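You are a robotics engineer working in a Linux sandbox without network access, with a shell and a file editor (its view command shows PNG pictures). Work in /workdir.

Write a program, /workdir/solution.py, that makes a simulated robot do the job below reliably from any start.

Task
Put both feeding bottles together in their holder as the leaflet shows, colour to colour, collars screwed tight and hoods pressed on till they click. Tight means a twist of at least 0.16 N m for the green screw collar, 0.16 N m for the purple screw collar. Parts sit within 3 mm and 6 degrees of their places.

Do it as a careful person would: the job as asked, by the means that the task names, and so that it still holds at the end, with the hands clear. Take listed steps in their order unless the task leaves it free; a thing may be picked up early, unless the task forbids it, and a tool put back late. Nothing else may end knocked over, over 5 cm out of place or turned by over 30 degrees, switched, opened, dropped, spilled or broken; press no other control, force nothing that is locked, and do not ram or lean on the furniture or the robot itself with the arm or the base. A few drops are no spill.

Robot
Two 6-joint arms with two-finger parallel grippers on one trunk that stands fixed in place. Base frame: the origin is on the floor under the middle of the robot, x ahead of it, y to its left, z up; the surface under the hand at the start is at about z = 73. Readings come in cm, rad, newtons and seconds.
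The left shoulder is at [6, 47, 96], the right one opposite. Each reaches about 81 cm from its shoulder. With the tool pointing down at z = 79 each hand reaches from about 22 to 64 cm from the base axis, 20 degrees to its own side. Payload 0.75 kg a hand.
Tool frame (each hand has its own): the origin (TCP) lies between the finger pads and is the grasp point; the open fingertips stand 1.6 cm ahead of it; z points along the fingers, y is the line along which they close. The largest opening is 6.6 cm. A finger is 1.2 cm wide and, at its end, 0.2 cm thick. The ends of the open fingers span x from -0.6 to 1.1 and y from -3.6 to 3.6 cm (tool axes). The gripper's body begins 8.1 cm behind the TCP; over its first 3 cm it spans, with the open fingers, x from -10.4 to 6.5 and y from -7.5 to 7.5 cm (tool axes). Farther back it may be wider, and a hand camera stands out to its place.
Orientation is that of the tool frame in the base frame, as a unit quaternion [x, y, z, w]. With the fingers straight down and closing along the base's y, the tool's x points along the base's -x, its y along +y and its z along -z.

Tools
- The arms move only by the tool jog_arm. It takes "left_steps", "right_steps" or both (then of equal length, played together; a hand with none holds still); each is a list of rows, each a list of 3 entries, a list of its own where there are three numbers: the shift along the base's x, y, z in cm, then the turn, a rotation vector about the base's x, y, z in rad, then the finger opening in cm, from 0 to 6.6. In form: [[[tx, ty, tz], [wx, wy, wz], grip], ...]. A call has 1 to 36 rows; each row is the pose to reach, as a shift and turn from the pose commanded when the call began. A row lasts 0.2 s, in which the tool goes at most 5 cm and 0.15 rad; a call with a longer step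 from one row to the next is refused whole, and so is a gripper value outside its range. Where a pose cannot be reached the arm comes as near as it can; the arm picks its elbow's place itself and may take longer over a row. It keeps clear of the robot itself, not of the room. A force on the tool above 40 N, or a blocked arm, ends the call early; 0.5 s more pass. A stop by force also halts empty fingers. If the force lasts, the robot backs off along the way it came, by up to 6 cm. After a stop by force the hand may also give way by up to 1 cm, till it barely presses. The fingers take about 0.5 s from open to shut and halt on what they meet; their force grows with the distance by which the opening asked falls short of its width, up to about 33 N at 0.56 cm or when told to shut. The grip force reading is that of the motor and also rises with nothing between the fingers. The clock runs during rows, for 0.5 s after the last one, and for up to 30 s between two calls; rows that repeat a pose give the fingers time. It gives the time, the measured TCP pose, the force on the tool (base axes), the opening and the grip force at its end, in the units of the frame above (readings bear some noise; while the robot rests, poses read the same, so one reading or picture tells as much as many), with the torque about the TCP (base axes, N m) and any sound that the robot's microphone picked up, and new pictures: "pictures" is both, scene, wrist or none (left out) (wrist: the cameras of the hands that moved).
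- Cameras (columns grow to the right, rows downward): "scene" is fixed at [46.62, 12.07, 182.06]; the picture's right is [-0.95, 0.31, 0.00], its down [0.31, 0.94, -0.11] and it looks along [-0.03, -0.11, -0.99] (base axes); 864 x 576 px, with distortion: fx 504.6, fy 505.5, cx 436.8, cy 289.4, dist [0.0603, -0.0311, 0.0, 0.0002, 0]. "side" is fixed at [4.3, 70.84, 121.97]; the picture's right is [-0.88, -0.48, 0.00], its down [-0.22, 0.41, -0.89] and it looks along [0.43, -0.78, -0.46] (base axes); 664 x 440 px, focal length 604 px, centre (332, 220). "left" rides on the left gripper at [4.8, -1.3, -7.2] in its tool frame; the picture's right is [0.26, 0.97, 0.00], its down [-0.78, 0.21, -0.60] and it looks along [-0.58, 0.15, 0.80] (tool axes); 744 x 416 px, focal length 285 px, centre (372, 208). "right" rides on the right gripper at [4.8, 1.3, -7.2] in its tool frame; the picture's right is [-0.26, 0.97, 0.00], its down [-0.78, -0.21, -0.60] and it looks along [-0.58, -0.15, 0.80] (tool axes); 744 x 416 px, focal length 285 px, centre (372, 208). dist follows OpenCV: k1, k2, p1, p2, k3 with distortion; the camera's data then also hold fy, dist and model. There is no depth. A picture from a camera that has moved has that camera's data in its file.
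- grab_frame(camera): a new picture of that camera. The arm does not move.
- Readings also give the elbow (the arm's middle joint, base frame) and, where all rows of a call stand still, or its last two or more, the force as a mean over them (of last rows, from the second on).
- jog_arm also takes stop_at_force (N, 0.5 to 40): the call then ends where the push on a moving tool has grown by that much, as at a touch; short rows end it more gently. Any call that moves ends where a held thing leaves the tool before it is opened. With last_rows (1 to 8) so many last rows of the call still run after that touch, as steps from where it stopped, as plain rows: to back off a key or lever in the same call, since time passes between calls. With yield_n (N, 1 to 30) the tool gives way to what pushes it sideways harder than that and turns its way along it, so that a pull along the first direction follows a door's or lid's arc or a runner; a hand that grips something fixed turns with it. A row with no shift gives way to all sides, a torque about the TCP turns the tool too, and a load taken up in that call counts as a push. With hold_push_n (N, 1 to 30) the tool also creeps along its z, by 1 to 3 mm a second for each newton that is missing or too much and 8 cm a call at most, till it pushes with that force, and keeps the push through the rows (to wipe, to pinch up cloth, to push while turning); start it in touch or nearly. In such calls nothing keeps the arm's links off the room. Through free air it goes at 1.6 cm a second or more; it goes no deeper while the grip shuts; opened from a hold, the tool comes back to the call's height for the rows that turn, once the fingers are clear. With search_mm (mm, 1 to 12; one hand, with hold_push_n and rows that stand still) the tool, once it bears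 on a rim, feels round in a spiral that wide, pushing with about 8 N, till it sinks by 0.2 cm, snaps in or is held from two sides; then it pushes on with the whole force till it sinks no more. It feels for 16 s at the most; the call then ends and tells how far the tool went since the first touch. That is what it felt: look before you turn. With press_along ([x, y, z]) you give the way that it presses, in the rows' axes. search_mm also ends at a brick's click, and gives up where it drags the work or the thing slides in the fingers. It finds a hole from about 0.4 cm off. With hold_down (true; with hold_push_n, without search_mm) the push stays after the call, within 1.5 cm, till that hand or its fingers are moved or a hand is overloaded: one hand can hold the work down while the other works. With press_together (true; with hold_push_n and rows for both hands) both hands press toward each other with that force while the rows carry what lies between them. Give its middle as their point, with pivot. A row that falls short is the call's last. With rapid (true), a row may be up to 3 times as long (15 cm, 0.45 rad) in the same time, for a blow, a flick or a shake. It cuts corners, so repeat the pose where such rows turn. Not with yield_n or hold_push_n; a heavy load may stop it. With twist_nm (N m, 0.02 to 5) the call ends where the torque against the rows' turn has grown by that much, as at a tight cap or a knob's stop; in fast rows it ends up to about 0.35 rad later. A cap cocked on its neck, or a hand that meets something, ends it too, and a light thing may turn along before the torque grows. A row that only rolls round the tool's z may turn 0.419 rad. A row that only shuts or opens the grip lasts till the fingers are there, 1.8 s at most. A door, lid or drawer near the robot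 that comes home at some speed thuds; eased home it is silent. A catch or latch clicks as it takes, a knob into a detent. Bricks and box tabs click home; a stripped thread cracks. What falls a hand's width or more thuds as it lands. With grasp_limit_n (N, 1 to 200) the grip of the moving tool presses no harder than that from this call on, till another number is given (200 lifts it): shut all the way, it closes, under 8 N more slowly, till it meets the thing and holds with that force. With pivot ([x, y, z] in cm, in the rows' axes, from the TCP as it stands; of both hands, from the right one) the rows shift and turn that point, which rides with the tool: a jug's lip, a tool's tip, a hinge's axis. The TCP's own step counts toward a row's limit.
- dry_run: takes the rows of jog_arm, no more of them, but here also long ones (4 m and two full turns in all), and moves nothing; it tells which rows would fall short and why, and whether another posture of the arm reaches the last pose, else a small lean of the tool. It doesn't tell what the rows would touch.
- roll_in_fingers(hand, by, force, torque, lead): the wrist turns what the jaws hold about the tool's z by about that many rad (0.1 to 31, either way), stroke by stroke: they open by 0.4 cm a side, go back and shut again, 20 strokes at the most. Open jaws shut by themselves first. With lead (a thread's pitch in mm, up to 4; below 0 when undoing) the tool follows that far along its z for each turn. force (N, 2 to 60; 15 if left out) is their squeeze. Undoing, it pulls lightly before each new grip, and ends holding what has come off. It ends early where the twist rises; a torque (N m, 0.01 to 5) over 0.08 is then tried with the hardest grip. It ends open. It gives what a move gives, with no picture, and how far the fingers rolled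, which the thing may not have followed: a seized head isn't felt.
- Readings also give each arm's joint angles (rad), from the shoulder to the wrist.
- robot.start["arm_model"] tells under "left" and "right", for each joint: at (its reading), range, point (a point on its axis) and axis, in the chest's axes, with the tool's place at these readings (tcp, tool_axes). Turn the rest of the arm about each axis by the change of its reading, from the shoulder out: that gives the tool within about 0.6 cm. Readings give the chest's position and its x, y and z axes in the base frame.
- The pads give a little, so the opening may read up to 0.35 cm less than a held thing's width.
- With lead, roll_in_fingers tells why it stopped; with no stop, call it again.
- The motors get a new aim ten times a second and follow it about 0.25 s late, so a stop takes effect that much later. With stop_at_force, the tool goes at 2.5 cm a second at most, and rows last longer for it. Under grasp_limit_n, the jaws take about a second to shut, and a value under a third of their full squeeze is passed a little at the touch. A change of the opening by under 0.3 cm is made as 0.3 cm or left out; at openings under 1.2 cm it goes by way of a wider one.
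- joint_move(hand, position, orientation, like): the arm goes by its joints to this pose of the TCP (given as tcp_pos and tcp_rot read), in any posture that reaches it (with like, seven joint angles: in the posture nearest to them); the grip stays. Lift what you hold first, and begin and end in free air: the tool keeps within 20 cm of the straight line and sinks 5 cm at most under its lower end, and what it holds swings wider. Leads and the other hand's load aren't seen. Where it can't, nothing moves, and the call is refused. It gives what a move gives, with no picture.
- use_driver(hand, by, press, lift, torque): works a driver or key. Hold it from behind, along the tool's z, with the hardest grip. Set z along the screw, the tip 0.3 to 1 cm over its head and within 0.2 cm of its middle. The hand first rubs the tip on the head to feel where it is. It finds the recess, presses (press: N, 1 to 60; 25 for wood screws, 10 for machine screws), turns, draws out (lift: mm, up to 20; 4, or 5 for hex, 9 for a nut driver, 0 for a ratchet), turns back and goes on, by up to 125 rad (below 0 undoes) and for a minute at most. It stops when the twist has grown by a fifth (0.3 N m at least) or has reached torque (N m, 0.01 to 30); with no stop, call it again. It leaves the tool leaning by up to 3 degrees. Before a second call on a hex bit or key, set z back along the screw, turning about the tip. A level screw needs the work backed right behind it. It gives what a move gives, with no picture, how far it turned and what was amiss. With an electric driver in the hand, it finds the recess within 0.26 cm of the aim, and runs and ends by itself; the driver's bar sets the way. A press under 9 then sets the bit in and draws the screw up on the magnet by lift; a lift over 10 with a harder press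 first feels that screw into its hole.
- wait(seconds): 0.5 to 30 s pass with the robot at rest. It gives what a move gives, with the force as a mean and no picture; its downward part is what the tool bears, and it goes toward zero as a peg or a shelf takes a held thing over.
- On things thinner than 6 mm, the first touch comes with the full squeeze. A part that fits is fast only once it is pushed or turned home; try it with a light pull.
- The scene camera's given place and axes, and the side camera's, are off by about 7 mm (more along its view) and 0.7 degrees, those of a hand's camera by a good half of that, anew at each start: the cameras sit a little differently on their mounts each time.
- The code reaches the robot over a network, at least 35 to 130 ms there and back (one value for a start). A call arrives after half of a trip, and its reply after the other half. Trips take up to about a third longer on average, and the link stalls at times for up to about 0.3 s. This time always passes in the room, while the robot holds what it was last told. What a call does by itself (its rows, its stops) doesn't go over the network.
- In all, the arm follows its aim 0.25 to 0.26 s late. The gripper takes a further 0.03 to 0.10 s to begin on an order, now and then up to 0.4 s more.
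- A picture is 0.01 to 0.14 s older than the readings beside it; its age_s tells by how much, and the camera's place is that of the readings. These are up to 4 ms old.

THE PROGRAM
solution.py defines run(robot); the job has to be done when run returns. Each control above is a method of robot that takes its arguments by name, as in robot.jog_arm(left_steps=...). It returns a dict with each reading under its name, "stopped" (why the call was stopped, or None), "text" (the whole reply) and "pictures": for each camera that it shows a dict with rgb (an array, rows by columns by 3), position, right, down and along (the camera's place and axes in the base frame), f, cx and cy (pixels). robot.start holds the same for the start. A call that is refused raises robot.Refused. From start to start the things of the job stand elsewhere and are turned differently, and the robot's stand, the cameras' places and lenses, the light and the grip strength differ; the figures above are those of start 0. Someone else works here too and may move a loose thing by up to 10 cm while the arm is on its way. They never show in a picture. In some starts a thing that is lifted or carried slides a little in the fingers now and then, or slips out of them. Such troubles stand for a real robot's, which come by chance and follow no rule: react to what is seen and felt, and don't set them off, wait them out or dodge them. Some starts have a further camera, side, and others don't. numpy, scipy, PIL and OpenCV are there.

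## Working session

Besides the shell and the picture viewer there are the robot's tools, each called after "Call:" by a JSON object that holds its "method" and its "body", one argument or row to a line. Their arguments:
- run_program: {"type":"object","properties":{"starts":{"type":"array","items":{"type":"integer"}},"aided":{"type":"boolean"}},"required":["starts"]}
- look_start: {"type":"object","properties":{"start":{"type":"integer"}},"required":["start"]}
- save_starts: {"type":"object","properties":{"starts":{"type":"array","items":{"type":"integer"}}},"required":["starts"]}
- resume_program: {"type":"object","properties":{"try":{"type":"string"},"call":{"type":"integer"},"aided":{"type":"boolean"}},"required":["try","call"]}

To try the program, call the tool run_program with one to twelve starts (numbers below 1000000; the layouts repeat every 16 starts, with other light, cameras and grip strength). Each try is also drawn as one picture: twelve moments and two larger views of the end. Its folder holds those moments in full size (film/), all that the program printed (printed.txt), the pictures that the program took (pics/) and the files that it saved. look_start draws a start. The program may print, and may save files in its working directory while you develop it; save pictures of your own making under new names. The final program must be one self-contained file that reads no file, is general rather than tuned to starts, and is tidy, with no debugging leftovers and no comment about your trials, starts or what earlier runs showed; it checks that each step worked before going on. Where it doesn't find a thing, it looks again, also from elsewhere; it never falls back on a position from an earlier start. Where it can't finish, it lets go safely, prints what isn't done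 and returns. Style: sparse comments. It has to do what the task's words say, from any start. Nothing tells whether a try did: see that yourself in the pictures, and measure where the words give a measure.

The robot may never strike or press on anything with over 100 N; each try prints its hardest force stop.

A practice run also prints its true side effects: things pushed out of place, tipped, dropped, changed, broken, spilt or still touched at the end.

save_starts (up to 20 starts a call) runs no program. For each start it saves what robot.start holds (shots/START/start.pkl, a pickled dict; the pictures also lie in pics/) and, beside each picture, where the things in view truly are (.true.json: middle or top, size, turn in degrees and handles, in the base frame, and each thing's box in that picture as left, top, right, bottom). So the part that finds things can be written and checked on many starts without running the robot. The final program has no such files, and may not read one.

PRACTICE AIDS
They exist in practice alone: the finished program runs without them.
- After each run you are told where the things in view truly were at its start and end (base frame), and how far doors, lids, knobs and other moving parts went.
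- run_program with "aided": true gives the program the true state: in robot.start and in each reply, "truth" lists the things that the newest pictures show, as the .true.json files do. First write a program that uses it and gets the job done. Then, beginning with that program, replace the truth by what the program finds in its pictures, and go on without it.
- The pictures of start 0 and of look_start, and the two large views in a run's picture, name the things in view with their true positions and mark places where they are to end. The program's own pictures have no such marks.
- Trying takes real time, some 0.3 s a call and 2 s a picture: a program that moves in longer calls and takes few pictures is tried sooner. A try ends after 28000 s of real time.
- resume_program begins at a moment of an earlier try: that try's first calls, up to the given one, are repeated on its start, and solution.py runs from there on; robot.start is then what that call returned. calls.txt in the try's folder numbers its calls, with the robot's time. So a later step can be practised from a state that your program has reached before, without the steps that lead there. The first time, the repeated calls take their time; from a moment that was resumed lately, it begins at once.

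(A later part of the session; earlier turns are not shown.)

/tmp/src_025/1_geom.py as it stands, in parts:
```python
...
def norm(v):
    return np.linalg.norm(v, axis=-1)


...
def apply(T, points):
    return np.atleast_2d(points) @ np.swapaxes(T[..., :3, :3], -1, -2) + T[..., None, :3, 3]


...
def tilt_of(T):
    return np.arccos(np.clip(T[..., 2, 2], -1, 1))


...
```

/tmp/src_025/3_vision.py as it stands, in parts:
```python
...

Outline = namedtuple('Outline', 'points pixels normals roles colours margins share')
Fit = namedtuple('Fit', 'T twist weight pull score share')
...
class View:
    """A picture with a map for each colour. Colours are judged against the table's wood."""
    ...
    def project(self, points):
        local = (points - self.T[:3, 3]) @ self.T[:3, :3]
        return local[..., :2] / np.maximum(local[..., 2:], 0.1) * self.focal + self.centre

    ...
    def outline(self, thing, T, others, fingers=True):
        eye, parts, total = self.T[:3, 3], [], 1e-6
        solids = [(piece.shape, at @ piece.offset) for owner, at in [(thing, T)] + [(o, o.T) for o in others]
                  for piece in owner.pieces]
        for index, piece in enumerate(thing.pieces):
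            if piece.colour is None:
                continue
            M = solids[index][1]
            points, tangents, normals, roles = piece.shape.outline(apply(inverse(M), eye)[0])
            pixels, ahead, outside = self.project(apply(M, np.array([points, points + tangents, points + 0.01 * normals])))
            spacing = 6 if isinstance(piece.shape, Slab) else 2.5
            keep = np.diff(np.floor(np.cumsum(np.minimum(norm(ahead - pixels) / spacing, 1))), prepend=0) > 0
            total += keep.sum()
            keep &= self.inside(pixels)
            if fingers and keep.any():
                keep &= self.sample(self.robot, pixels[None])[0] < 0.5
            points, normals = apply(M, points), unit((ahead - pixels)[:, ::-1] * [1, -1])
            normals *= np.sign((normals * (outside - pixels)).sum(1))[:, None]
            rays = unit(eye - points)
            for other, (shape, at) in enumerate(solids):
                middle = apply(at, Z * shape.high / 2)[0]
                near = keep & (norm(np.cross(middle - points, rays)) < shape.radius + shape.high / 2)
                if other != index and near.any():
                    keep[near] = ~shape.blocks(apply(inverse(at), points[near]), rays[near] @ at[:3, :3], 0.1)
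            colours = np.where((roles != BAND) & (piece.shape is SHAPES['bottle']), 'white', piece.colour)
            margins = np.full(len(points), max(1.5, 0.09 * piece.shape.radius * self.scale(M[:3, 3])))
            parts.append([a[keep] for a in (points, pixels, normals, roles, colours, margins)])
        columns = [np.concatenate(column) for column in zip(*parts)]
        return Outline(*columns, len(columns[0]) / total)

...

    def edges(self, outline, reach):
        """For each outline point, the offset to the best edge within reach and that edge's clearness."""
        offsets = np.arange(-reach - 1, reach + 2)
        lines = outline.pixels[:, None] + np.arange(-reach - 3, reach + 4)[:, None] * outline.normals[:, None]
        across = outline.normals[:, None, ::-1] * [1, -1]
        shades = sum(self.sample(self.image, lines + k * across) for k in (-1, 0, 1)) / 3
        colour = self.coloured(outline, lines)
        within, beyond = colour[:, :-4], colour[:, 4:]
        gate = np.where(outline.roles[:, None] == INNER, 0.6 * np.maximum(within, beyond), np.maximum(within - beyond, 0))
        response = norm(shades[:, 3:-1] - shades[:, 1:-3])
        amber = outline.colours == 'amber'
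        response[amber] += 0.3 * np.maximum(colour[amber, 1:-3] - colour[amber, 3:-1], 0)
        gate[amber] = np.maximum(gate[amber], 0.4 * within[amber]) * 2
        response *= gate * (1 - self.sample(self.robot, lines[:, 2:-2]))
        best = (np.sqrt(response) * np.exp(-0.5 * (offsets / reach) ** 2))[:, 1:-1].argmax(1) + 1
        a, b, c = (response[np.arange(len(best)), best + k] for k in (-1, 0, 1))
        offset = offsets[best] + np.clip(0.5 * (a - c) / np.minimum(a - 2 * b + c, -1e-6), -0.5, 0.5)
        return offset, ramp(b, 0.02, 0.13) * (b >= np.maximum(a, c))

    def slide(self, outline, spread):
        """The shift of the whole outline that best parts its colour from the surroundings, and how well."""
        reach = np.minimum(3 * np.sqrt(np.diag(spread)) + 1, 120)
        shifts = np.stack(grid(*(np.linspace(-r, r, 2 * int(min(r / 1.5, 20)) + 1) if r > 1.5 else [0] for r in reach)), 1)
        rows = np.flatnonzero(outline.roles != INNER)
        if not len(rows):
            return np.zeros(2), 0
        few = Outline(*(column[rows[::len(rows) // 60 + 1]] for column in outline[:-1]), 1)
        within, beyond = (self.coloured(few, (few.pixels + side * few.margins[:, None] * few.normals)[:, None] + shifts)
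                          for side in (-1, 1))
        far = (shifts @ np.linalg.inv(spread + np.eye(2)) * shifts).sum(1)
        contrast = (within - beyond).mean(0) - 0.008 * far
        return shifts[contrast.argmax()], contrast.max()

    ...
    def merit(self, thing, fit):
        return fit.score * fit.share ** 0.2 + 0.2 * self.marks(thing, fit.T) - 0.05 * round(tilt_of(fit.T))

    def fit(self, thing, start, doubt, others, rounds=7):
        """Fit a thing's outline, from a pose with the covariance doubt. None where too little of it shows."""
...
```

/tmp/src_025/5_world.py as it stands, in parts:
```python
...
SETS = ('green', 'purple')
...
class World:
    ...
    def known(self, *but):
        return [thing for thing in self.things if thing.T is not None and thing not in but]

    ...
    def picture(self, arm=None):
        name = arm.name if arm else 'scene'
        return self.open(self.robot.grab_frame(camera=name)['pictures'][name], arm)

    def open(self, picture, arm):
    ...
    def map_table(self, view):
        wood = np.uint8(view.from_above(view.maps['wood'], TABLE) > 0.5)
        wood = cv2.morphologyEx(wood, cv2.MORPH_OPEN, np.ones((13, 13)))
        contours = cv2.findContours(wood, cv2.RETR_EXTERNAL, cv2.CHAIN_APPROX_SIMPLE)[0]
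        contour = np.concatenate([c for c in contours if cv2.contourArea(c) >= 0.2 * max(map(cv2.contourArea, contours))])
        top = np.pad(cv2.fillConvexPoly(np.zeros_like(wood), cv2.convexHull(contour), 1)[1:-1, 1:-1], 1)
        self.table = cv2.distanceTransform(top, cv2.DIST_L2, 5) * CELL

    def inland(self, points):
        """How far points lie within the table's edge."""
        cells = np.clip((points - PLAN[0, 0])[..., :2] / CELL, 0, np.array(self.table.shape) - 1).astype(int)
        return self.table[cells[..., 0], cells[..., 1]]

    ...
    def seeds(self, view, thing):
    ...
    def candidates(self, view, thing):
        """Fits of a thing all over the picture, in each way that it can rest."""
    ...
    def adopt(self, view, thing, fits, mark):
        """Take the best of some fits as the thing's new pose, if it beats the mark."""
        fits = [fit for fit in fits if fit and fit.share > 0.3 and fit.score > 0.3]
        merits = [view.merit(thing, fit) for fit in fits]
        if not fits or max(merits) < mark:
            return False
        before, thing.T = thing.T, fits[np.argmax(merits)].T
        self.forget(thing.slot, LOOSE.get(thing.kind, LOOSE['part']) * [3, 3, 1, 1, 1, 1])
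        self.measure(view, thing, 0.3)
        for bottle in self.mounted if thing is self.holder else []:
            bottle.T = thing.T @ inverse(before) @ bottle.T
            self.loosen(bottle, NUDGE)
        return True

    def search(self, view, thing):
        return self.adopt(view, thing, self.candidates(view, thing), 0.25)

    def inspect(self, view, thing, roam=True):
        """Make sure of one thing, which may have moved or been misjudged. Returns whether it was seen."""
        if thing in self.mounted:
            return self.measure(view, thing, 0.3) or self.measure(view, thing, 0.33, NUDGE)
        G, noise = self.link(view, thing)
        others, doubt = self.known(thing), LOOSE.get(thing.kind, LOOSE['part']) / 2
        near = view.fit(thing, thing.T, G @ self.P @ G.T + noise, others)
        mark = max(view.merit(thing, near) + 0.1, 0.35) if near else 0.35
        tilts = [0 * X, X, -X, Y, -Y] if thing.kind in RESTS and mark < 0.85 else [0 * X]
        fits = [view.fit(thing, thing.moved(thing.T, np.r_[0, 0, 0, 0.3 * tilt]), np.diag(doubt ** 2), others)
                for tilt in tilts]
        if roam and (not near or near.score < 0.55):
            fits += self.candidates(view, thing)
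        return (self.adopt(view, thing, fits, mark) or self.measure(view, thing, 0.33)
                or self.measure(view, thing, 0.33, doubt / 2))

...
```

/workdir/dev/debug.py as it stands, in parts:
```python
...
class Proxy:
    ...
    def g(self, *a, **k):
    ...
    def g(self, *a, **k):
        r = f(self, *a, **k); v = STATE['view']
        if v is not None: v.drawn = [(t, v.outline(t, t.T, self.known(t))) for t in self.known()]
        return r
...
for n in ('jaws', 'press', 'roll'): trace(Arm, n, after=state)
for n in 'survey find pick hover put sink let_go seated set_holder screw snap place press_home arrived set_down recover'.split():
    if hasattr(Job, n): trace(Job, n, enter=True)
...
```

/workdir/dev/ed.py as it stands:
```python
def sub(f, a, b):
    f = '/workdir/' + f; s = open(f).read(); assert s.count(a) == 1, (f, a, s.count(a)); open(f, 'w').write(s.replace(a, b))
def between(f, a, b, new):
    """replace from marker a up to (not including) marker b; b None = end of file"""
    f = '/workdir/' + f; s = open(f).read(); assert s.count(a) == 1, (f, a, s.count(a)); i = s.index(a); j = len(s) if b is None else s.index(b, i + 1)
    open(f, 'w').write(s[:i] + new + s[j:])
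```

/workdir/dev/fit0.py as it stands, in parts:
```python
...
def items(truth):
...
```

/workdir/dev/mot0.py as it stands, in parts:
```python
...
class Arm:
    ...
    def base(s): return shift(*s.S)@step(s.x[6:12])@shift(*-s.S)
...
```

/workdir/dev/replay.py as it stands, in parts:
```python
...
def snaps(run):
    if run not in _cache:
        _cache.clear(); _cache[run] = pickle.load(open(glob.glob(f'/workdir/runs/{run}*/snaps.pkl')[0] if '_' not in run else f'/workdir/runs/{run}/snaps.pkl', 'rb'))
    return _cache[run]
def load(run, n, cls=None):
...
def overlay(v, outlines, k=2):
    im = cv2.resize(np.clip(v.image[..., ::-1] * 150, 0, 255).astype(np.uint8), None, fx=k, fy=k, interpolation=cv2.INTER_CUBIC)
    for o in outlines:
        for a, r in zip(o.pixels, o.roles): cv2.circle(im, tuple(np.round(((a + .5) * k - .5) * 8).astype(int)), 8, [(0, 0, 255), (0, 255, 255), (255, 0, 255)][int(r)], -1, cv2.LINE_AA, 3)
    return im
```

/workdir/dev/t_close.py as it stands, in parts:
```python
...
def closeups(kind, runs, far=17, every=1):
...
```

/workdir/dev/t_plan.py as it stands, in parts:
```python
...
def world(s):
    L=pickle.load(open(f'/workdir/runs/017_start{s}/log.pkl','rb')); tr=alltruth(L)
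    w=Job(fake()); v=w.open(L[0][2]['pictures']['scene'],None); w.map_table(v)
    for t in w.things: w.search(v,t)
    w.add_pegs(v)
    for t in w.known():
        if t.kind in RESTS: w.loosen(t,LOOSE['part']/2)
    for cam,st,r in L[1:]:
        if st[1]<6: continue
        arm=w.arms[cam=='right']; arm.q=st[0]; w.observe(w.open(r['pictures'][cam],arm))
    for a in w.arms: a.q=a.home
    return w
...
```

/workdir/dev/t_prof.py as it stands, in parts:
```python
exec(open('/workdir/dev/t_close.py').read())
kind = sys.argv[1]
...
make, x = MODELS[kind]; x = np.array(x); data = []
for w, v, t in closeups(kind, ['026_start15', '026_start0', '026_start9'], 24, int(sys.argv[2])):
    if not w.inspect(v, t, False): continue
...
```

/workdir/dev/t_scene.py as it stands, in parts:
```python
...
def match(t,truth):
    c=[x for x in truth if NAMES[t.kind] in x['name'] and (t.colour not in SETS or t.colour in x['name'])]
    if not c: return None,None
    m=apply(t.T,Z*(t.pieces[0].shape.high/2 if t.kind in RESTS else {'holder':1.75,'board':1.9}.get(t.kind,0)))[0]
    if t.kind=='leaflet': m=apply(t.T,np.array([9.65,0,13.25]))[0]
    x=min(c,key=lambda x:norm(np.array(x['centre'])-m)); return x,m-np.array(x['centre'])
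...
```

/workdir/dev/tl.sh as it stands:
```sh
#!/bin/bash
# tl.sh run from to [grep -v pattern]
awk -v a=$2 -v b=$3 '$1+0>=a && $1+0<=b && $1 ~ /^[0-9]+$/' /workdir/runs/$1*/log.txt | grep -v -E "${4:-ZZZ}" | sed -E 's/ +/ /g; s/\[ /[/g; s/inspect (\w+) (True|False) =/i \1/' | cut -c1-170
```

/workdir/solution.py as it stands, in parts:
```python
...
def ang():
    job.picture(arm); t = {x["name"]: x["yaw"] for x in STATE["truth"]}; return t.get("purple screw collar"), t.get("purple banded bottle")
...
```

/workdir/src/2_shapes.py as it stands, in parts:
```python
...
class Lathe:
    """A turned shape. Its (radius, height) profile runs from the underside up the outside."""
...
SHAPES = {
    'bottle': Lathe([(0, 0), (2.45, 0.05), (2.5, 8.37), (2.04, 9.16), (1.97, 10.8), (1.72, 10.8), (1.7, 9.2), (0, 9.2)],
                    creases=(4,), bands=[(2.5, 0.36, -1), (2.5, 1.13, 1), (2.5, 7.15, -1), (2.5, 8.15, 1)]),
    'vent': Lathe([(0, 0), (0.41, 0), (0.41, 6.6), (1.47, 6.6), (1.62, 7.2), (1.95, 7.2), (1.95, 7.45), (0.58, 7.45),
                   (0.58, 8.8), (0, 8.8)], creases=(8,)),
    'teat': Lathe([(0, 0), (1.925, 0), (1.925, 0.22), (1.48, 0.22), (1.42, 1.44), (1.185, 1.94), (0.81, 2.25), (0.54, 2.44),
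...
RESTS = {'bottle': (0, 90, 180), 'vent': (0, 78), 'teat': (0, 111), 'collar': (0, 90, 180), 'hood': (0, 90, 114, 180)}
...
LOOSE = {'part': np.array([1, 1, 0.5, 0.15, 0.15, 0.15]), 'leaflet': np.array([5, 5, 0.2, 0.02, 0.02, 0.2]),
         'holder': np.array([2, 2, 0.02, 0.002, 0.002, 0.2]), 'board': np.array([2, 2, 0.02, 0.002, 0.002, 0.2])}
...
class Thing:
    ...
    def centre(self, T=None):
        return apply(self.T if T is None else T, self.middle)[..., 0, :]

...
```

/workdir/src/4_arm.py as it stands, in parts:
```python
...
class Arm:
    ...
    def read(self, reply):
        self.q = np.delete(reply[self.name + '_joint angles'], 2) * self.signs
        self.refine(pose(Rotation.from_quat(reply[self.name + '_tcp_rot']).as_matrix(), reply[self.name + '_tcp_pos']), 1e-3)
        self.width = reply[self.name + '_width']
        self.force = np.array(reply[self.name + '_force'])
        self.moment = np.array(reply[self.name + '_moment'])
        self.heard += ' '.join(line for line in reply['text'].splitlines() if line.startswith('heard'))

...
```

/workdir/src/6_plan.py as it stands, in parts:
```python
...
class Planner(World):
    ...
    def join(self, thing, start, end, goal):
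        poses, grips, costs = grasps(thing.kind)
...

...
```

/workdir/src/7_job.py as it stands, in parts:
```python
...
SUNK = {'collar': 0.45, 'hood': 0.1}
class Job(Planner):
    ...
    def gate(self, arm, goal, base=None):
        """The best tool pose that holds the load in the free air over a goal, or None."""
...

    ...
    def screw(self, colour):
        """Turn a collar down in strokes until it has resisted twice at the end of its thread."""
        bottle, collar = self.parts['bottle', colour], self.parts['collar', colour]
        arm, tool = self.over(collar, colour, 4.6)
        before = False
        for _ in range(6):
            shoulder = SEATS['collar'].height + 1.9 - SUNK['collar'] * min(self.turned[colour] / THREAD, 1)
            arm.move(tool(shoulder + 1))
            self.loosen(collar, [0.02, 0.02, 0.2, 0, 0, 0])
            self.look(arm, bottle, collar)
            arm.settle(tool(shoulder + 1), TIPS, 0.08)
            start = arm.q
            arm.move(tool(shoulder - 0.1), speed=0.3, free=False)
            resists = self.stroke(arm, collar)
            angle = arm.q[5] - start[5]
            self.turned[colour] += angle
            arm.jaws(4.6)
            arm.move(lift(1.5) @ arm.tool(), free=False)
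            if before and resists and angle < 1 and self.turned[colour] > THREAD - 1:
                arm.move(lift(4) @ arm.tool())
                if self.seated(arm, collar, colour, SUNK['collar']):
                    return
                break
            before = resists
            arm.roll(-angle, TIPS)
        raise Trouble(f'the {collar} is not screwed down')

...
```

```bash
cd /workdir; PYTHONPATH=dev python3 - <<'EOF'
from ed import *
between('src/2_shapes.py', "    'collar': Lathe(", "    'ring': Lathe", """    'collar': Lathe([(1.55, 2.0), (2.1, 2.0), (2.1, 0), (2.51, 0), (2.52, 1.96), (2.05, 1.96), (2.05, 2.52), (1.85, 2.65),
                     (1.55, 2.65), (1.55, 2.0)], creases=(2, 8)),
    'hood': Lathe([(0, 4), (1.4, 3.7), (2.15, 1.9), (2.15, 0), (2.47, 0), (2.48, 2.09), (1.54, 3.93), (0.92, 4.24),
                   (0, 4.27)], creases=(3, 5, 6)),
""")
EOF
cat > /tmp/t.py <<'EOF'
exec(open('/workdir/dev/t_close.py').read())
import inspect as I, textwrap
src = open('/workdir/src/3_vision.py').read(); i = src.index('    def edges('); base = textwrap.dedent(src[i:src.index('    def slide(')])
variants = {'now': base, 'amber': base.replace("outline.colours == 'amber'", "outline.colours != ''"),
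  'gate': base.replace("outline.colours == 'amber'", "outline.colours != ''").replace("+= 0.3 *", "+= 0 *"),
  'gate3': base.replace("outline.colours == 'amber'", "outline.colours != ''").replace("+= 0.3 *", "+= 0.1 *").replace("0.4 * within[amber]) * 2", "0.25 * within[amber]) * 2")}
fs = {}
for k, s in variants.items(): d = dict(globals()); exec(s, d); fs[k] = d['edges']
orig = View.edges; res = {k: [] for k in fs}
for w, v, t in closeups('hood', ['026_start15', '026_start0', '026_start9'], 24, 1):
    tr = next((x for x in w.truth if t.colour in x['name'] and 'hood' in x['name']), None)
    if not tr or norm(np.array(tr['centre']) - t.centre()) > 1.5: continue
    for k, f in fs.items():
        View.edges = f; g = v.fit(t, t.T, np.diag(LOOSE['part'] / 2) ** 2, w.known(t)); g = g and v.fit(t, g.T, np.diag(LOOSE['part'] / 4) ** 2, w.known(t))
        if g and g.share > .5: res[k].append([g.score, abs(np.degrees(tilt_of(g.T)) - tr['tilt']), norm(t.centre(g.T) - tr['centre'])])
    View.edges = orig
for k, r in res.items(): print(k, len(r), 'score p5,50', np.percentile(np.array(r)[:, 0], [5, 50]), 'tilt err 50,90,max', np.percentile(np.array(r)[:, 1], [50, 90, 100]), 'pos', np.percentile(np.array(r)[:, 2], [50, 90, 100]))
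EOF
python3 /tmp/t.py
```

```text
now 101 score p5,50 [0.33 0.46] tilt err 50,90,max [1.55 3.74 6.47] pos [0.13 0.34 0.81]
amber 101 score p5,50 [0.36 0.52] tilt err 50,90,max [1.52 3.32 8.12] pos [0.14 0.37 0.97]
gate 101 score p5,50 [0.4  0.53] tilt err 50,90,max [1.59 3.54 8.24] pos [0.14 0.36 0.83]
gate3 101 score p5,50 [0.38 0.5 ] tilt err 50,90,max [1.52 3.55 8.03] pos [0.15 0.36 0.91]
```

```bash
cd /workdir; PYTHONPATH=dev python3 - <<'EOF'
from ed import *
sub('src/3_vision.py', "'points pixels normals roles colours margins share'", "'points pixels normals roles colours margins faint share'")
sub('src/3_vision.py', """            parts.append([a[keep] for a in (points, pixels, normals, roles, colours, margins)])""",
"""            faint = np.full(len(points), piece.shape in (SHAPES['teat'], SHAPES['hood']))
            parts.append([a[keep] for a in (points, pixels, normals, roles, colours, margins, faint)])""")
sub('src/3_vision.py', "        gate[amber] = np.maximum(gate[amber], 0.4 * within[amber]) * 2\n", "        gate[outline.faint] = 2 * np.maximum(gate, 0.4 * within)[outline.faint]\n")
sub('src/5_world.py', "mark = max(view.merit(thing, near) + 0.1, 0.35)", "mark = max(view.merit(thing, near) + 0.15, 0.35)")
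sub('src/7_job.py', "SEATS['collar'].height + 1.9 - SUNK", "SEATS['collar'].height + 2 - SUNK")
EOF
cat > dev/sum.py <<'EOF'
"""one block per try: events from the debug log and the true end state"""
import sys, re, glob, pickle, numpy as np
for d in sorted(glob.glob(f'/workdir/runs/{sys.argv[1]}*'), key=lambda d: int(d.split('start')[1])):
    L = [re.sub(' +', ' ', l.strip()) for l in open(d + '/log.txt')]; out = []; step = ''; last = None
    for l in L:
        if ' > place ' in l: step = l.split('place ')[1]
        m = re.match(r'(\d+) (TROUBLE|STOPPED|HEARD|ADOPT|END|Traceback|> find|> set_down|> press_home)(.*)', l)
        if not m or 'torque grew' in l or 'heard: snap' in l or m[2] == '> press_home': continue
        if m[2] == 'ADOPT':
            x = np.array(m[3].split('[')[1].strip(' ]').split(), float)
            if np.linalg.norm(x[:3]) < 1 and np.linalg.norm(x[3:]) < 10: continue
            t = f'ADOPT {m[3].split()[0]} {np.linalg.norm(x[:3]):.1f}cm {np.linalg.norm(x[3:]):.0f}deg'
        else: t = (m[2] + m[3]).replace('TROUBLE ', '!').replace('the ', '').replace('; commanded pose is now measured one', '')[:75]
        if t != last: out.append(f'{m[1]} {t}')
        last = t
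    S = pickle.load(open(d + '/snaps.pkl', 'rb')); ang = []
    for c in ('green', 'purple'):
        rel = []
        for s in S:
            f = lambda k: next((x for x in s['truth'] or [] if c in x['name'] and k in x['name']), None)
            a, b = f('collar'), f('banded')
            if a and b and np.linalg.norm(np.subtract(a['centre'], b['centre']) - [0, 0, 5.75]) < .45: rel.append(b['yaw'] - a['yaw'])
        ang.append(int(sum((x + 40) % 360 - 40 for x in np.diff(rel))) if rel else None)
    print('==', d.split('/')[-1], 'screwed', ang, 'snaps', sum('heard: snap' in l for l in L), 'domes', sum('> over' in l and 'hoo' in l for l in L), open(d + '/printed.txt').read()[:200].strip()); print('  ' + ' | '.join(out[:int(sys.argv[2]) if len(sys.argv) > 2 else 14]), '...' * (len(out) > 14))
EOF
sed -i "s/press_home arrived set_down recover'/press_home arrived set_down recover over'/" dev/debug.py; dev/build.sh debug
```

```text
1678 solution.py
```

Call:
{"method": "run_program", "body": {
  "starts": [1,2,3,4,5,6],
  "aided": true
}}

```text
start 1: the program ran to its end; ended at 1115 s after 702 calls; force stops 0; side effects: none; picture: runs/029_start1/film.png
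truly, at the start (base frame, cm): twin bottle holder middle [41.4, -4.6, 74.8], turned -50.0 degrees; green banded bottle middle [49.3, 30.1, 79.2], turned -50.0 degrees; blue vent tube middle [42.2, 42.0, 77.4], turned 108.0 degrees; amber teat middle [58.0, 28.2, 75.8], turned -7.0 degrees; purple banded bottle middle [66.7, -25.8, 75.5], turned 101.0 degrees; blue vent tube middle [63.0, -44.4, 77.4], turned 100.0 degrees; amber teat middle [36.9, -20.9, 75.6], turned -91.0 degrees; green screw collar middle [37.9, 23.8, 75.0], turned -17.0 degrees; green teat hood middle [55.1, 41.9, 75.1], turned 128.0 degrees; purple screw collar middle [33.1, -29.3, 74.3], turned 165.0 degrees; purple teat hood middle [41.7, -36.1, 75.9], turned 125.0 degrees; green bottle board middle [48.9, 25.5, 74.9], turned -88.0 degrees; purple bottle board middle [49.0, -28.4, 74.9], turned -85.0 degrees
truly, at the end (base frame, cm): twin bottle holder middle [41.5, -1.5, 74.8], turned -70.0 degrees; green banded bottle middle [39.8, 3.0, 79.5], turned 86.0 degrees; blue vent tube middle [39.8, 2.9, 82.1], turned -121.0 degrees; amber teat middle [39.8, 2.9, 87.2], turned 95.0 degrees; purple banded bottle middle [43.3, -6.0, 79.5], turned 109.0 degrees; blue vent tube middle [43.2, -6.0, 82.1], turned 110.0 degrees; amber teat middle [43.2, -5.9, 87.2], turned 169.0 degrees; green screw collar middle [39.8, 3.0, 85.0], turned -6.0 degrees; green teat hood middle [39.8, 3.0, 88.0], turned 86.0 degrees; purple screw collar middle [43.3, -6.0, 85.0], turned -172.0 degrees; purple teat hood middle [43.3, -6.0, 88.0], turned 150.0 degrees; purple bottle board middle [49.0, -28.4, 74.9], turned -85.0 degrees

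start 2: the program ran to its end; ended at 1014 s after 645 calls; force stops 0; side effects: none; picture: runs/029_start2/film.png
truly, at the start (base frame, cm): twin bottle holder middle [52.7, -7.1, 74.8], turned 158.0 degrees; green banded bottle middle [51.2, 21.2, 79.2], turned -176.0 degrees; blue vent tube middle [42.2, 18.7, 78.2], turned -155.0 degrees; amber teat middle [40.1, 11.2, 75.8], turned 41.0 degrees; purple banded bottle middle [65.4, -46.6, 78.4], turned 173.0 degrees; blue vent tube middle [54.7, -21.5, 77.4], turned 19.0 degrees; amber teat middle [35.3, -21.7, 75.0], turned -72.0 degrees; green screw collar middle [52.3, 35.4, 74.3], turned 13.0 degrees; green teat hood middle [42.2, 36.5, 75.1], turned -16.0 degrees; purple screw collar middle [47.7, -38.7, 75.1], turned 101.0 degrees; purple teat hood middle [36.7, -44.4, 75.6], turned -16.0 degrees; purple bottle board middle [49.5, -36.0, 74.9], turned -90.0 degrees; green bottle board middle [48.4, 17.4, 74.9], turned -96.0 degrees
truly, at the end (base frame, cm): twin bottle holder middle [37.8, -6.9, 74.8], turned -92.0 degrees; green banded bottle middle [38.0, -2.1, 79.5], turned 11.0 degrees; blue vent tube middle [38.1, -2.0, 82.1], turned 41.0 degrees; amber teat middle [38.0, -2.0, 87.2], turned 180.0 degrees; purple banded bottle middle [37.7, -11.6, 79.5], turned -135.0 degrees; blue vent tube middle [37.6, -11.6, 82.1], turned 10.0 degrees; amber teat middle [37.6, -11.5, 87.2], turned -21.0 degrees; green screw collar middle [38.0, -2.1, 85.0], turned 73.0 degrees; green teat hood middle [38.0, -2.1, 88.0], turned 43.0 degrees; purple screw collar middle [37.7, -11.6, 85.0], turned -10.0 degrees; purple teat hood middle [37.7, -11.6, 88.0], turned 66.0 degrees; purple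 bottle board middle [49.5, -36.0, 74.9], turned -90.0 degrees

start 3: the program ran to its end; ended at 1084 s after 692 calls; force stops 0; side effects: none; picture: runs/029_start3/film.png
truly, at the start (base frame, cm): twin bottle holder middle [45.3, -13.5, 74.8], turned 148.0 degrees; green banded bottle middle [57.5, 20.7, 79.2], turned 60.0 degrees; blue vent tube middle [35.2, 11.0, 77.4], turned 139.0 degrees; amber teat middle [35.1, 31.1, 75.0], turned 42.0 degrees; purple banded bottle middle [65.7, -39.8, 78.4], turned -178.0 degrees; blue vent tube middle [54.6, -31.3, 78.2], turned -30.0 degrees; amber teat middle [33.8, -31.9, 75.0], turned 154.0 degrees; green screw collar middle [52.6, 31.1, 74.3], turned -177.0 degrees; green teat hood middle [43.6, 31.0, 75.1], turned -65.0 degrees; purple screw collar middle [36.3, -40.7, 74.3], turned -112.0 degrees; purple teat hood middle [39.2, -49.5, 75.7], turned -136.0 degrees; purple bottle board middle [50.0, -40.7, 74.9], turned -87.0 degrees; green bottle board middle [49.2, 16.2, 74.9], turned -89.0 degrees
truly, at the end (base frame, cm): twin bottle holder middle [38.7, -6.4, 74.8], turned -90.0 degrees; green banded bottle middle [38.8, -1.5, 79.5], turned -113.0 degrees; blue vent tube middle [38.8, -1.5, 82.1], turned 23.0 degrees; amber teat middle [38.8, -1.5, 87.2], turned -9.0 degrees; purple banded bottle middle [38.7, -11.1, 79.5], turned -5.0 degrees; blue vent tube middle [38.8, -11.1, 82.1], turned 103.0 degrees; amber teat middle [38.8, -11.1, 87.2], turned -92.0 degrees; green screw collar middle [38.8, -1.5, 85.0], turned -72.0 degrees; green teat hood middle [38.8, -1.5, 88.0], turned 9.0 degrees; purple screw collar middle [38.7, -11.1, 85.0], turned -158.0 degrees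; purple teat hood middle [38.7, -11.1, 88.0], turned -136.0 degrees; purple bottle board middle [50.0, -40.7, 74.9], turned -87.0 degrees

start 4: the program ran to its end; ended at 1286 s after 863 calls; force stops 0; side effects: none; picture: runs/029_start4/film.png
truly, at the start (base frame, cm): twin bottle holder middle [45.3, -6.0, 74.8], turned -120.0 degrees; green banded bottle middle [58.8, 22.1, 79.2], turned 15.0 degrees; blue vent tube middle [60.5, 16.1, 78.2], turned -82.0 degrees; amber teat middle [46.8, 17.0, 75.8], turned 124.0 degrees; purple banded bottle middle [68.0, -46.5, 75.5], turned -101.0 degrees; blue vent tube middle [56.7, -29.8, 78.2], turned -111.0 degrees; amber teat middle [41.7, -21.1, 75.0], turned 169.0 degrees; green screw collar middle [58.7, 33.4, 74.8], turned 10.0 degrees; green teat hood middle [43.6, 26.5, 75.9], turned -62.0 degrees; purple screw collar middle [40.0, -34.8, 75.1], turned 107.0 degrees; purple teat hood middle [48.6, -43.7, 75.9], turned 150.0 degrees; purple bottle board middle [50.0, -38.5, 74.9], turned -97.0 degrees; green bottle board middle [53.7, 21.2, 74.9], turned -82.0 degrees
truly, at the end (base frame, cm): twin bottle holder middle [45.6, -8.9, 74.8], turned -60.0 degrees; green banded bottle middle [43.3, -4.8, 79.5], turned 120.0 degrees; blue vent tube middle [43.3, -4.9, 82.1], turned 7.0 degrees; amber teat middle [43.3, -4.9, 87.2], turned -104.0 degrees; purple banded bottle middle [48.0, -13.1, 79.5], turned -18.0 degrees; blue vent tube middle [48.1, -13.1, 82.1], turned -43.0 degrees; amber teat middle [48.1, -13.1, 87.2], turned -117.0 degrees; green screw collar middle [43.3, -4.8, 85.0], turned -177.0 degrees; green teat hood middle [43.3, -4.8, 88.0], turned 177.0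 degrees; purple screw collar middle [48.0, -13.1, 85.0], turned 72.0 degrees; purple teat hood middle [48.0, -13.1, 88.0], turned -166.0 degrees; purple bottle board middle [50.0, -38.5, 74.9], turned -97.0 degrees

start 5: the program ran to its end; ended at 1232 s after 699 calls; force stops 0; side effects: none; picture: runs/029_start5/film.png
truly, at the start (base frame, cm): twin bottle holder middle [53.1, -10.4, 74.8], turned 118.0 degrees; green banded bottle middle [59.9, 23.7, 79.2], turned -141.0 degrees; blue vent tube middle [56.8, 32.7, 77.4], turned 110.0 degrees; amber teat middle [50.1, 30.8, 75.8], turned 162.0 degrees; purple banded bottle middle [61.0, -44.9, 79.2], turned 136.0 degrees; blue vent tube middle [39.4, -25.9, 77.4], turned 104.0 degrees; amber teat middle [53.5, -30.7, 75.8], turned 96.0 degrees; green screw collar middle [46.1, 19.0, 75.1], turned 2.0 degrees; green teat hood middle [63.6, 33.7, 75.6], turned 81.0 degrees; purple screw collar middle [51.8, -45.3, 75.1], turned -70.0 degrees; purple teat hood middle [70.5, -39.9, 75.1], turned -157.0 degrees; purple bottle board middle [54.5, -36.0, 74.9], turned -90.0 degrees; green bottle board middle [53.5, 22.0, 74.9], turned -90.0 degrees
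truly, at the end (base frame, cm): twin bottle holder middle [41.4, 0.3, 74.8], turned -91.0 degrees; green banded bottle middle [41.4, 5.0, 79.5], turned 173.0 degrees; blue vent tube middle [41.5, 5.0, 82.1], turned 79.0 degrees; amber teat middle [50.1, 30.8, 75.8], turned 162.0 degrees; purple banded bottle middle [41.2, -4.5, 79.5], turned 179.0 degrees; blue vent tube middle [39.4, -25.9, 77.4], turned 104.0 degrees; amber teat middle [53.5, -30.7, 75.8], turned 96.0 degrees; green screw collar middle [46.1, 19.0, 75.1], turned 2.0 degrees; green teat hood middle [63.6, 33.7, 75.6], turned 81.0 degrees; purple screw collar middle [51.8, -45.3, 75.1], turned -70.0 degrees; purple teat hood middle [70.5, -39.9, 75.1], turned -157.0 degrees; purple bottle board middle [54.5, -36.0, 74.9], turned -90.0 degrees
Stopped because the blue vent is not to be found. Not done: vent of the purple bottle, teat of the green bottle, teat of the purple bottle, collar of the green bottle, collar of the purple bottle, hood of the green bottle, hood of the purple bottle

start 6: the program ran to its end; ended at 1032 s after 668 calls; force stops 0; side effects: none; picture: runs/029_start6/film.png
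truly, at the start (base frame, cm): twin bottle holder middle [41.2, -19.8, 74.8], turned -18.0 degrees; green banded bottle middle [54.5, 22.0, 79.2], turned -90.0 degrees; blue vent tube middle [56.9, 30.3, 77.4], turned 0.0 degrees; amber teat middle [47.4, 17.8, 75.8], turned -96.0 degrees; purple banded bottle middle [58.2, -37.7, 79.2], turned -113.0 degrees; blue vent tube middle [40.4, -32.2, 78.2], turned 156.0 degrees; amber teat middle [56.1, -55.8, 75.0], turned 105.0 degrees; green screw collar middle [41.8, 28.5, 74.8], turned -134.0 degrees; green teat hood middle [34.7, 16.1, 75.1], turned -79.0 degrees; purple screw collar middle [44.5, -47.4, 75.1], turned 7.0 degrees; purple teat hood middle [35.0, -44.2, 75.1], turned -80.0 degrees; purple bottle board middle [50.2, -40.7, 74.9], turned -89.0 degrees; green bottle board middle [48.5, 17.0, 74.9], turned -90.0 degrees
truly, at the end (base frame, cm): twin bottle holder middle [41.4, -6.1, 74.8], turned -57.0 degrees; green banded bottle middle [38.8, -2.1, 79.5], turned -115.0 degrees; blue vent tube middle [38.8, -2.1, 82.1], turned -26.0 degrees; amber teat middle [38.8, -2.1, 87.2], turned -137.0 degrees; purple banded bottle middle [44.0, -10.2, 79.5], turned -59.0 degrees; blue vent tube middle [43.9, -10.3, 82.1], turned 177.0 degrees; amber teat middle [43.9, -10.3, 87.2], turned 121.0 degrees; green screw collar middle [38.8, -2.1, 85.0], turned -110.0 degrees; green teat hood middle [38.8, -2.1, 88.0], turned -137.0 degrees; purple screw collar middle [44.0, -10.2, 85.0], turned 143.0 degrees; purple teat hood middle [44.0, -10.2, 88.0], turned 71.0 degrees; purple bottle board middle [50.2, -40.7, 74.9], turned -89.0 degrees
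```

```bash
cd /workdir; python3 dev/sum.py 029; df -h /workdir | tail -1
```

```text
== 029_start1 screwed [538, 538] snaps 2 domes 1 
  220 ADOPT atea 0.4cm 17deg | 323 > find gcol | 702 END cpu 92.668055818 robot time 1114.5 
== 029_start2 screwed [545, 538] snaps 2 domes 0 
  393 !green collar is not screwed down | 409 !grip on green collar is wrong | 645 END cpu 85.939186332 robot time 1014.1 
== 029_start3 screwed [544, 535] snaps 2 domes 0 
  54 STOPPED stopped in row 29 (right hand): held thing left tool [-0.01, -0.02, | 54 !right arm stopped: stopped in row 29 (right hand): held thing left tool | 55 > find whol | 416 !grip on green collar is wrong | 692 END cpu 81.526882968 robot time 1084.4 
== 029_start4 screwed [545, 545] snaps 2 domes 0 
  98 ADOPT atea 1.9cm 138deg | 187 ADOPT pbot 1.2cm 6deg | 208 ADOPT atea 38.4cm 13deg | 324 > find atea | 691 !purple collar is not screwed down | 863 END cpu 103.210010217 robot time 1286.1 
== 029_start5 screwed [None, None] snaps 0 domes 0 Stopped because the blue vent is not to be found. Not done: vent of the purple bottle, teat of the green bottle, teat of the purple bottle, collar of the green bottle, collar of the purple bottle, hoo
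  234 > find bven | 282 !blue vent is not to be found | 286 > find bven | 334 !blue vent is not to be found | 338 > find bven | 386 !blue vent is not to be found | 390 > find bven | 438 !blue vent is not to be found | 442 > find bven | 490 !blue vent is not to be found | 494 > find bven | 542 !blue vent is not to be found | 546 > find bven | 594 !blue vent is not to be found ...
== 029_start6 screwed [547, 534] snaps 2 domes 0 
  668 END cpu 80.459122123 robot time 1031.5 
/dev/vda        252G  5.3G   76G   7% /
```

```bash
cd /workdir; dev/tl.sh 029_start5 0 40 "travel|settle|move" | cut -c1-140 | head -14; dev/tl.sh 029_start5 226 240 "travel|settle|move" | cut -c1-140; python3 - <<'EOF'
exec(open('/workdir/dev/replay.py').read())
S=snaps('029_start5')
print([ (s['n'],[None if T is None else T[:3,3].round(0).tolist() for slot,T,p in s['things'] if p[0][0]=='vent']) for s in S[:6]])
s=next(s for s in S if s['n']>234 and not s['arm']); w,v=load('029_start5',s)
t=next(t for t in w.things if t.T is None); print(s['n'],t,w.seeds(v,t))
for f in w.candidates(v,t):
    if f: print(f.T[:3,3],round(np.degrees(tilt_of(f.T))),round(f.score,2),round(f.share,2),round(v.merit(t,f),2))
x,y=v.project(np.array([39.4,-25.9,78])).astype(int)
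a=overlay(v,[v.outline(o,o.T,[]) for o in w.known()],1); 
cv2.imwrite('/tmp/a.png',np.hstack([a,cv2.resize(a[y-48:y+48,x-48:x+48],(576,576))]))
EOF
```

```text
 0 > survey 
 5 pic5 None 
 7 pic7 L whol78 bboa75 gbot59 bven81 gcol87 ghoo66 atea59
 9 pic9 L bboa95 gbot53 bven74 ghoo69 atea55
 11 pic11 L whol55 bboa84 gbot54 bven67 gcol83 ghoo62 atea64
 13 pic13 L whol66 bboa84 bboa48 gbot54 pbot60 bven86 gcol68 pcol66 ghoo62 phoo87 atea66 atea54
 15 pic15 L whol71 bboa96 bboa81 gbot61 bven77 gcol61 atea55
 17 pic17 L whol63 bboa79 wlea!0 pbot48 pcol88 phoo89 atea38
 19 pic19 L whol65 bboa91 gbot61 gcol75 atea67
 22 pic22 R whol56 bboa81 pbot55 pcol80 phoo79 atea60
 24 pic24 R bboa87 pbot57 pcol85 atea39
 27 pic27 R whol77 bboa89 bboa95 gbot69 bven84 gcol72 ghoo79 phoo59 atea40 atea58
 29 pic29 R bboa89 bboa90 pbot46 gcol75 pcol49 atea63
 31 pic31 R whol68 bboa87 gbot72 bven70 gcol82 atea69
226 > seated L bven green
227 pic227 L whol75 bboa92 pbot63 pcol70 phoo83
227 i gbot True 0.45/0.74 tw[-1.12 0.79 5.43] at [42.07 5.15 74.14] tilt 0.0 true [41.4, 5.0, 79.5] 0 err [6.74 1.53 0.38]
227 i bven True 0.79/0.72 tw[-0.62 0.48 0.38] at [42.3 5. 77.63] tilt 1.8 true [41.5, 5.0, 82.1] 0 err [6.83 0.71 -0.76]
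229 pic229 L whol71 bboa83 gcol68 ghoo75 phoo84 atea51
229 i gbot True 0.44/0.72 tw[-2.5 2.01 7.17] at [42.08 5.15 74.15] tilt 0.0 true [41.4, 5.0, 79.5] 0 err [6.85 1.47 0.46]
229 i bven True 0.70/0.57 tw[-0.29 0.11 0.36] at [42.31 5. 77.62] tilt 1.8 true [41.5, 5.0, 82.1] 0 err [6.89 0.69 -0.8 ]
229 misfit bven = (0.05 -0.13 0.03) 
229 misfit bven = (0.02 -0.01 0.00) 
229 < seated L bven green = True 
229 > place vent purple
229 > arrived bven purple
232 pic232 R whol82 bboa94 bboa95 gbot58 gcol69 ghoo71 phoo77 atea53 atea58
232 i pbot True 0.35/0.50 tw[0.32 0.26 -1.27] at [41.9 -4.43 74.11] tilt 0.0 true [41.2, -4.5, 79.5] 0 err [7.04 0.68 0.11]
232 i bven False 0.00/0.96 tw[0. 0. 0.] at [41.9 -4.44 77.71] tilt 0.0 true [41.5, 5.0, 82.1] 0 err [4. -94.36 0.12]
232 < arrived bven purple = False 
234 pic234 None whol82 bboa94 bboa90 wlea69 gbot55 pbot36 gcol82 pcol89 ghoo76 phoo75 atea48 atea61
234 > pick bven pbot
234 > find bven
235 pic235 None whol80 bboa94 bboa92 wlea69 gbot55 pbot37 gcol82 pcol88 ghoo77 phoo72 atea52
237 pic237 L bboa93 gcol74 atea73
239 pic239 L bboa92 gcol67 ghoo71 atea61
[(5, [None, None]), (7, [[57.0, 32.0, 73.0], None]), (9, [[57.0, 33.0, 73.0], None]), (11, [[57.0, 33.0, 73.0], None]), (13, [[57.0, 33.0, 73.0], None]), (15, [[57.0, 33.0, 73.0], None])]
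235 blue vent []
```

View /tmp/a.png

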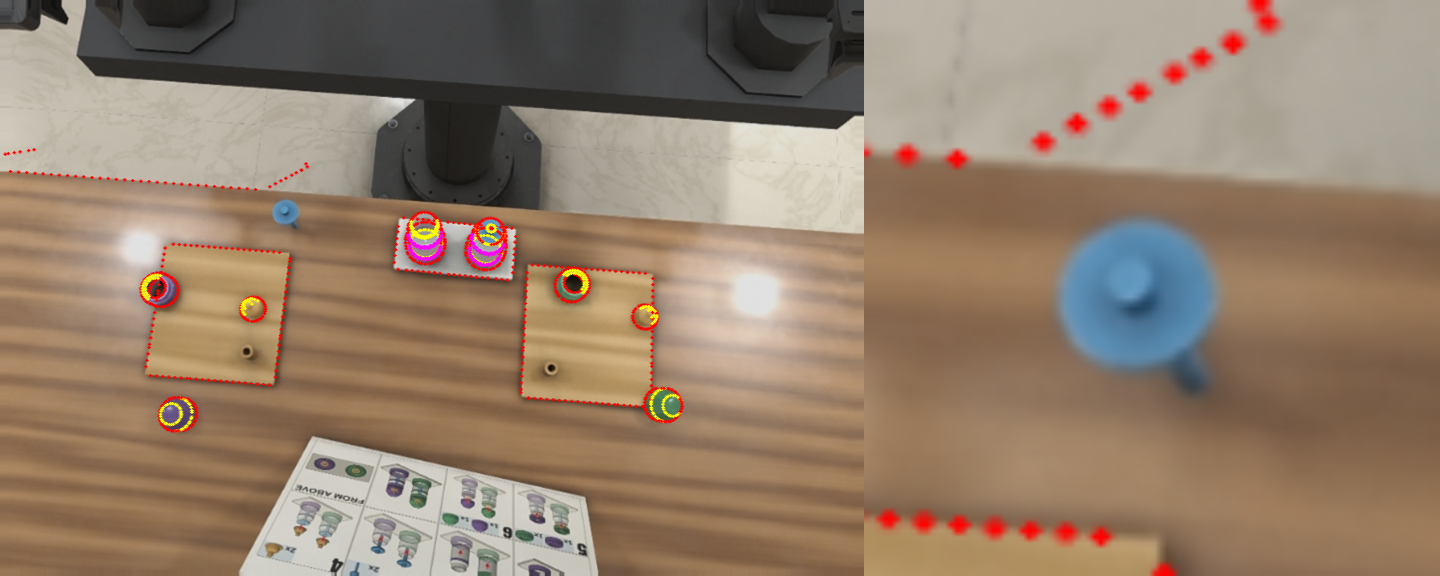

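```bash
cd /workdir; PYTHONPATH=dev python3 - <<'EOF'
from ed import *
sub('src/5_world.py', """        fits = [fit for fit in fits if fit and fit.share > 0.3 and fit.score > 0.3]
""", """        fits = [fit for fit in fits if fit and fit.share > 0.3 and fit.score > 0.3
                and self.inland(fit.T[:3, 3]) > (5 if thing is self.leaflet else -(thing.kind in RESTS))]
""")
EOF
cat > dev/t_first.py <<'EOF'
"""first scene search on the saved first pictures of runs"""
exec(open('/workdir/dev/replay.py').read())
import gc, os
KEY = {'holder': 'holder', 'bottle': 'banded', 'vent': 'vent', 'teat': 'amber', 'collar': 'collar', 'hood': 'hood', 'board': 'board', 'leaflet': 'leaflet'}
ims = []
for d in sum((sorted(glob.glob(f'/workdir/runs/{r}*')) for r in sys.argv[1:]), []):
    gc.collect(); name = d.split('/')[-1]; cache_ = f'/workdir/runs/{name}/first.pkl'
    if not os.path.exists(cache_):
        if os.path.exists(d + '/snaps.pkl'): s = snaps(name)[0]; pic, truth = {**s['picture'], 'rgb': cv2.imdecode(s['picture']['rgb'], 1)}, s['truth']
        else: r = next(x[2] for x in pickle.load(open(d + '/log.pkl', 'rb')) if x[0] == 'scene'); pic, truth = r['pictures']['scene'], r.get('truth')
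        pickle.dump((pic, truth), open(cache_, 'wb'))
    pic, truth = pickle.load(open(cache_, 'rb')); w = Job(Stub); v = w.open(pic, None); w.map_table(v); out = []
    for t in w.things: w.search(v, t)
    for t in w.things:
        c = [x for x in truth or [] if KEY[t.kind] in x['name'] and (t.colour not in SETS or t.colour in x['name'])]
        if t.T is None: out.append(f'{t} MISSING'); continue
        if not c: continue
        m = apply(t.T, Z * (t.pieces[0].shape.high / 2 if t.kind in RESTS else 0))[0] if t.kind != 'leaflet' else t.centre()
        x = min(c, key=lambda x: norm((x['centre'] - m)[:2])); e = norm((x['centre'] - m)[:2]); dt = abs(np.degrees(tilt_of(t.T)) - x['tilt'])
        if (e > 3.5 or dt > 25) and not (t.kind == 'board' and len(c) < 2): out.append(f'{t} off {e:.1f} cm {dt:.0f} deg')
    print(name, '; '.join(out), flush=True)
    ims.append(cv2.resize(overlay(v, [v.outline(o, o.T, []) for o in w.known()], 1), (360, 240), interpolation=cv2.INTER_AREA)); cv2.putText(ims[-1], name, (2, 12), 0, .45, (0, 255, 255))
while len(ims) % 4: ims.append(ims[0] * 0)
cv2.imwrite('/tmp/a.png', np.vstack([np.hstack(ims[i:i + 4]) for i in range(0, len(ims), 4)]))
EOF
python3 dev/t_first.py 017 026 029
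```

```text
017_start16 
017_start17 
017_start18 
017_start19 
017_start20 
017_start21 
017_start22 
017_start23 
026_start0 
026_start15 
026_start9 
029_start1 
029_start2 
029_start3 
029_start4 amber teat off 0.7 cm 110 deg
029_start5 white leaflet MISSING
029_start6 
```

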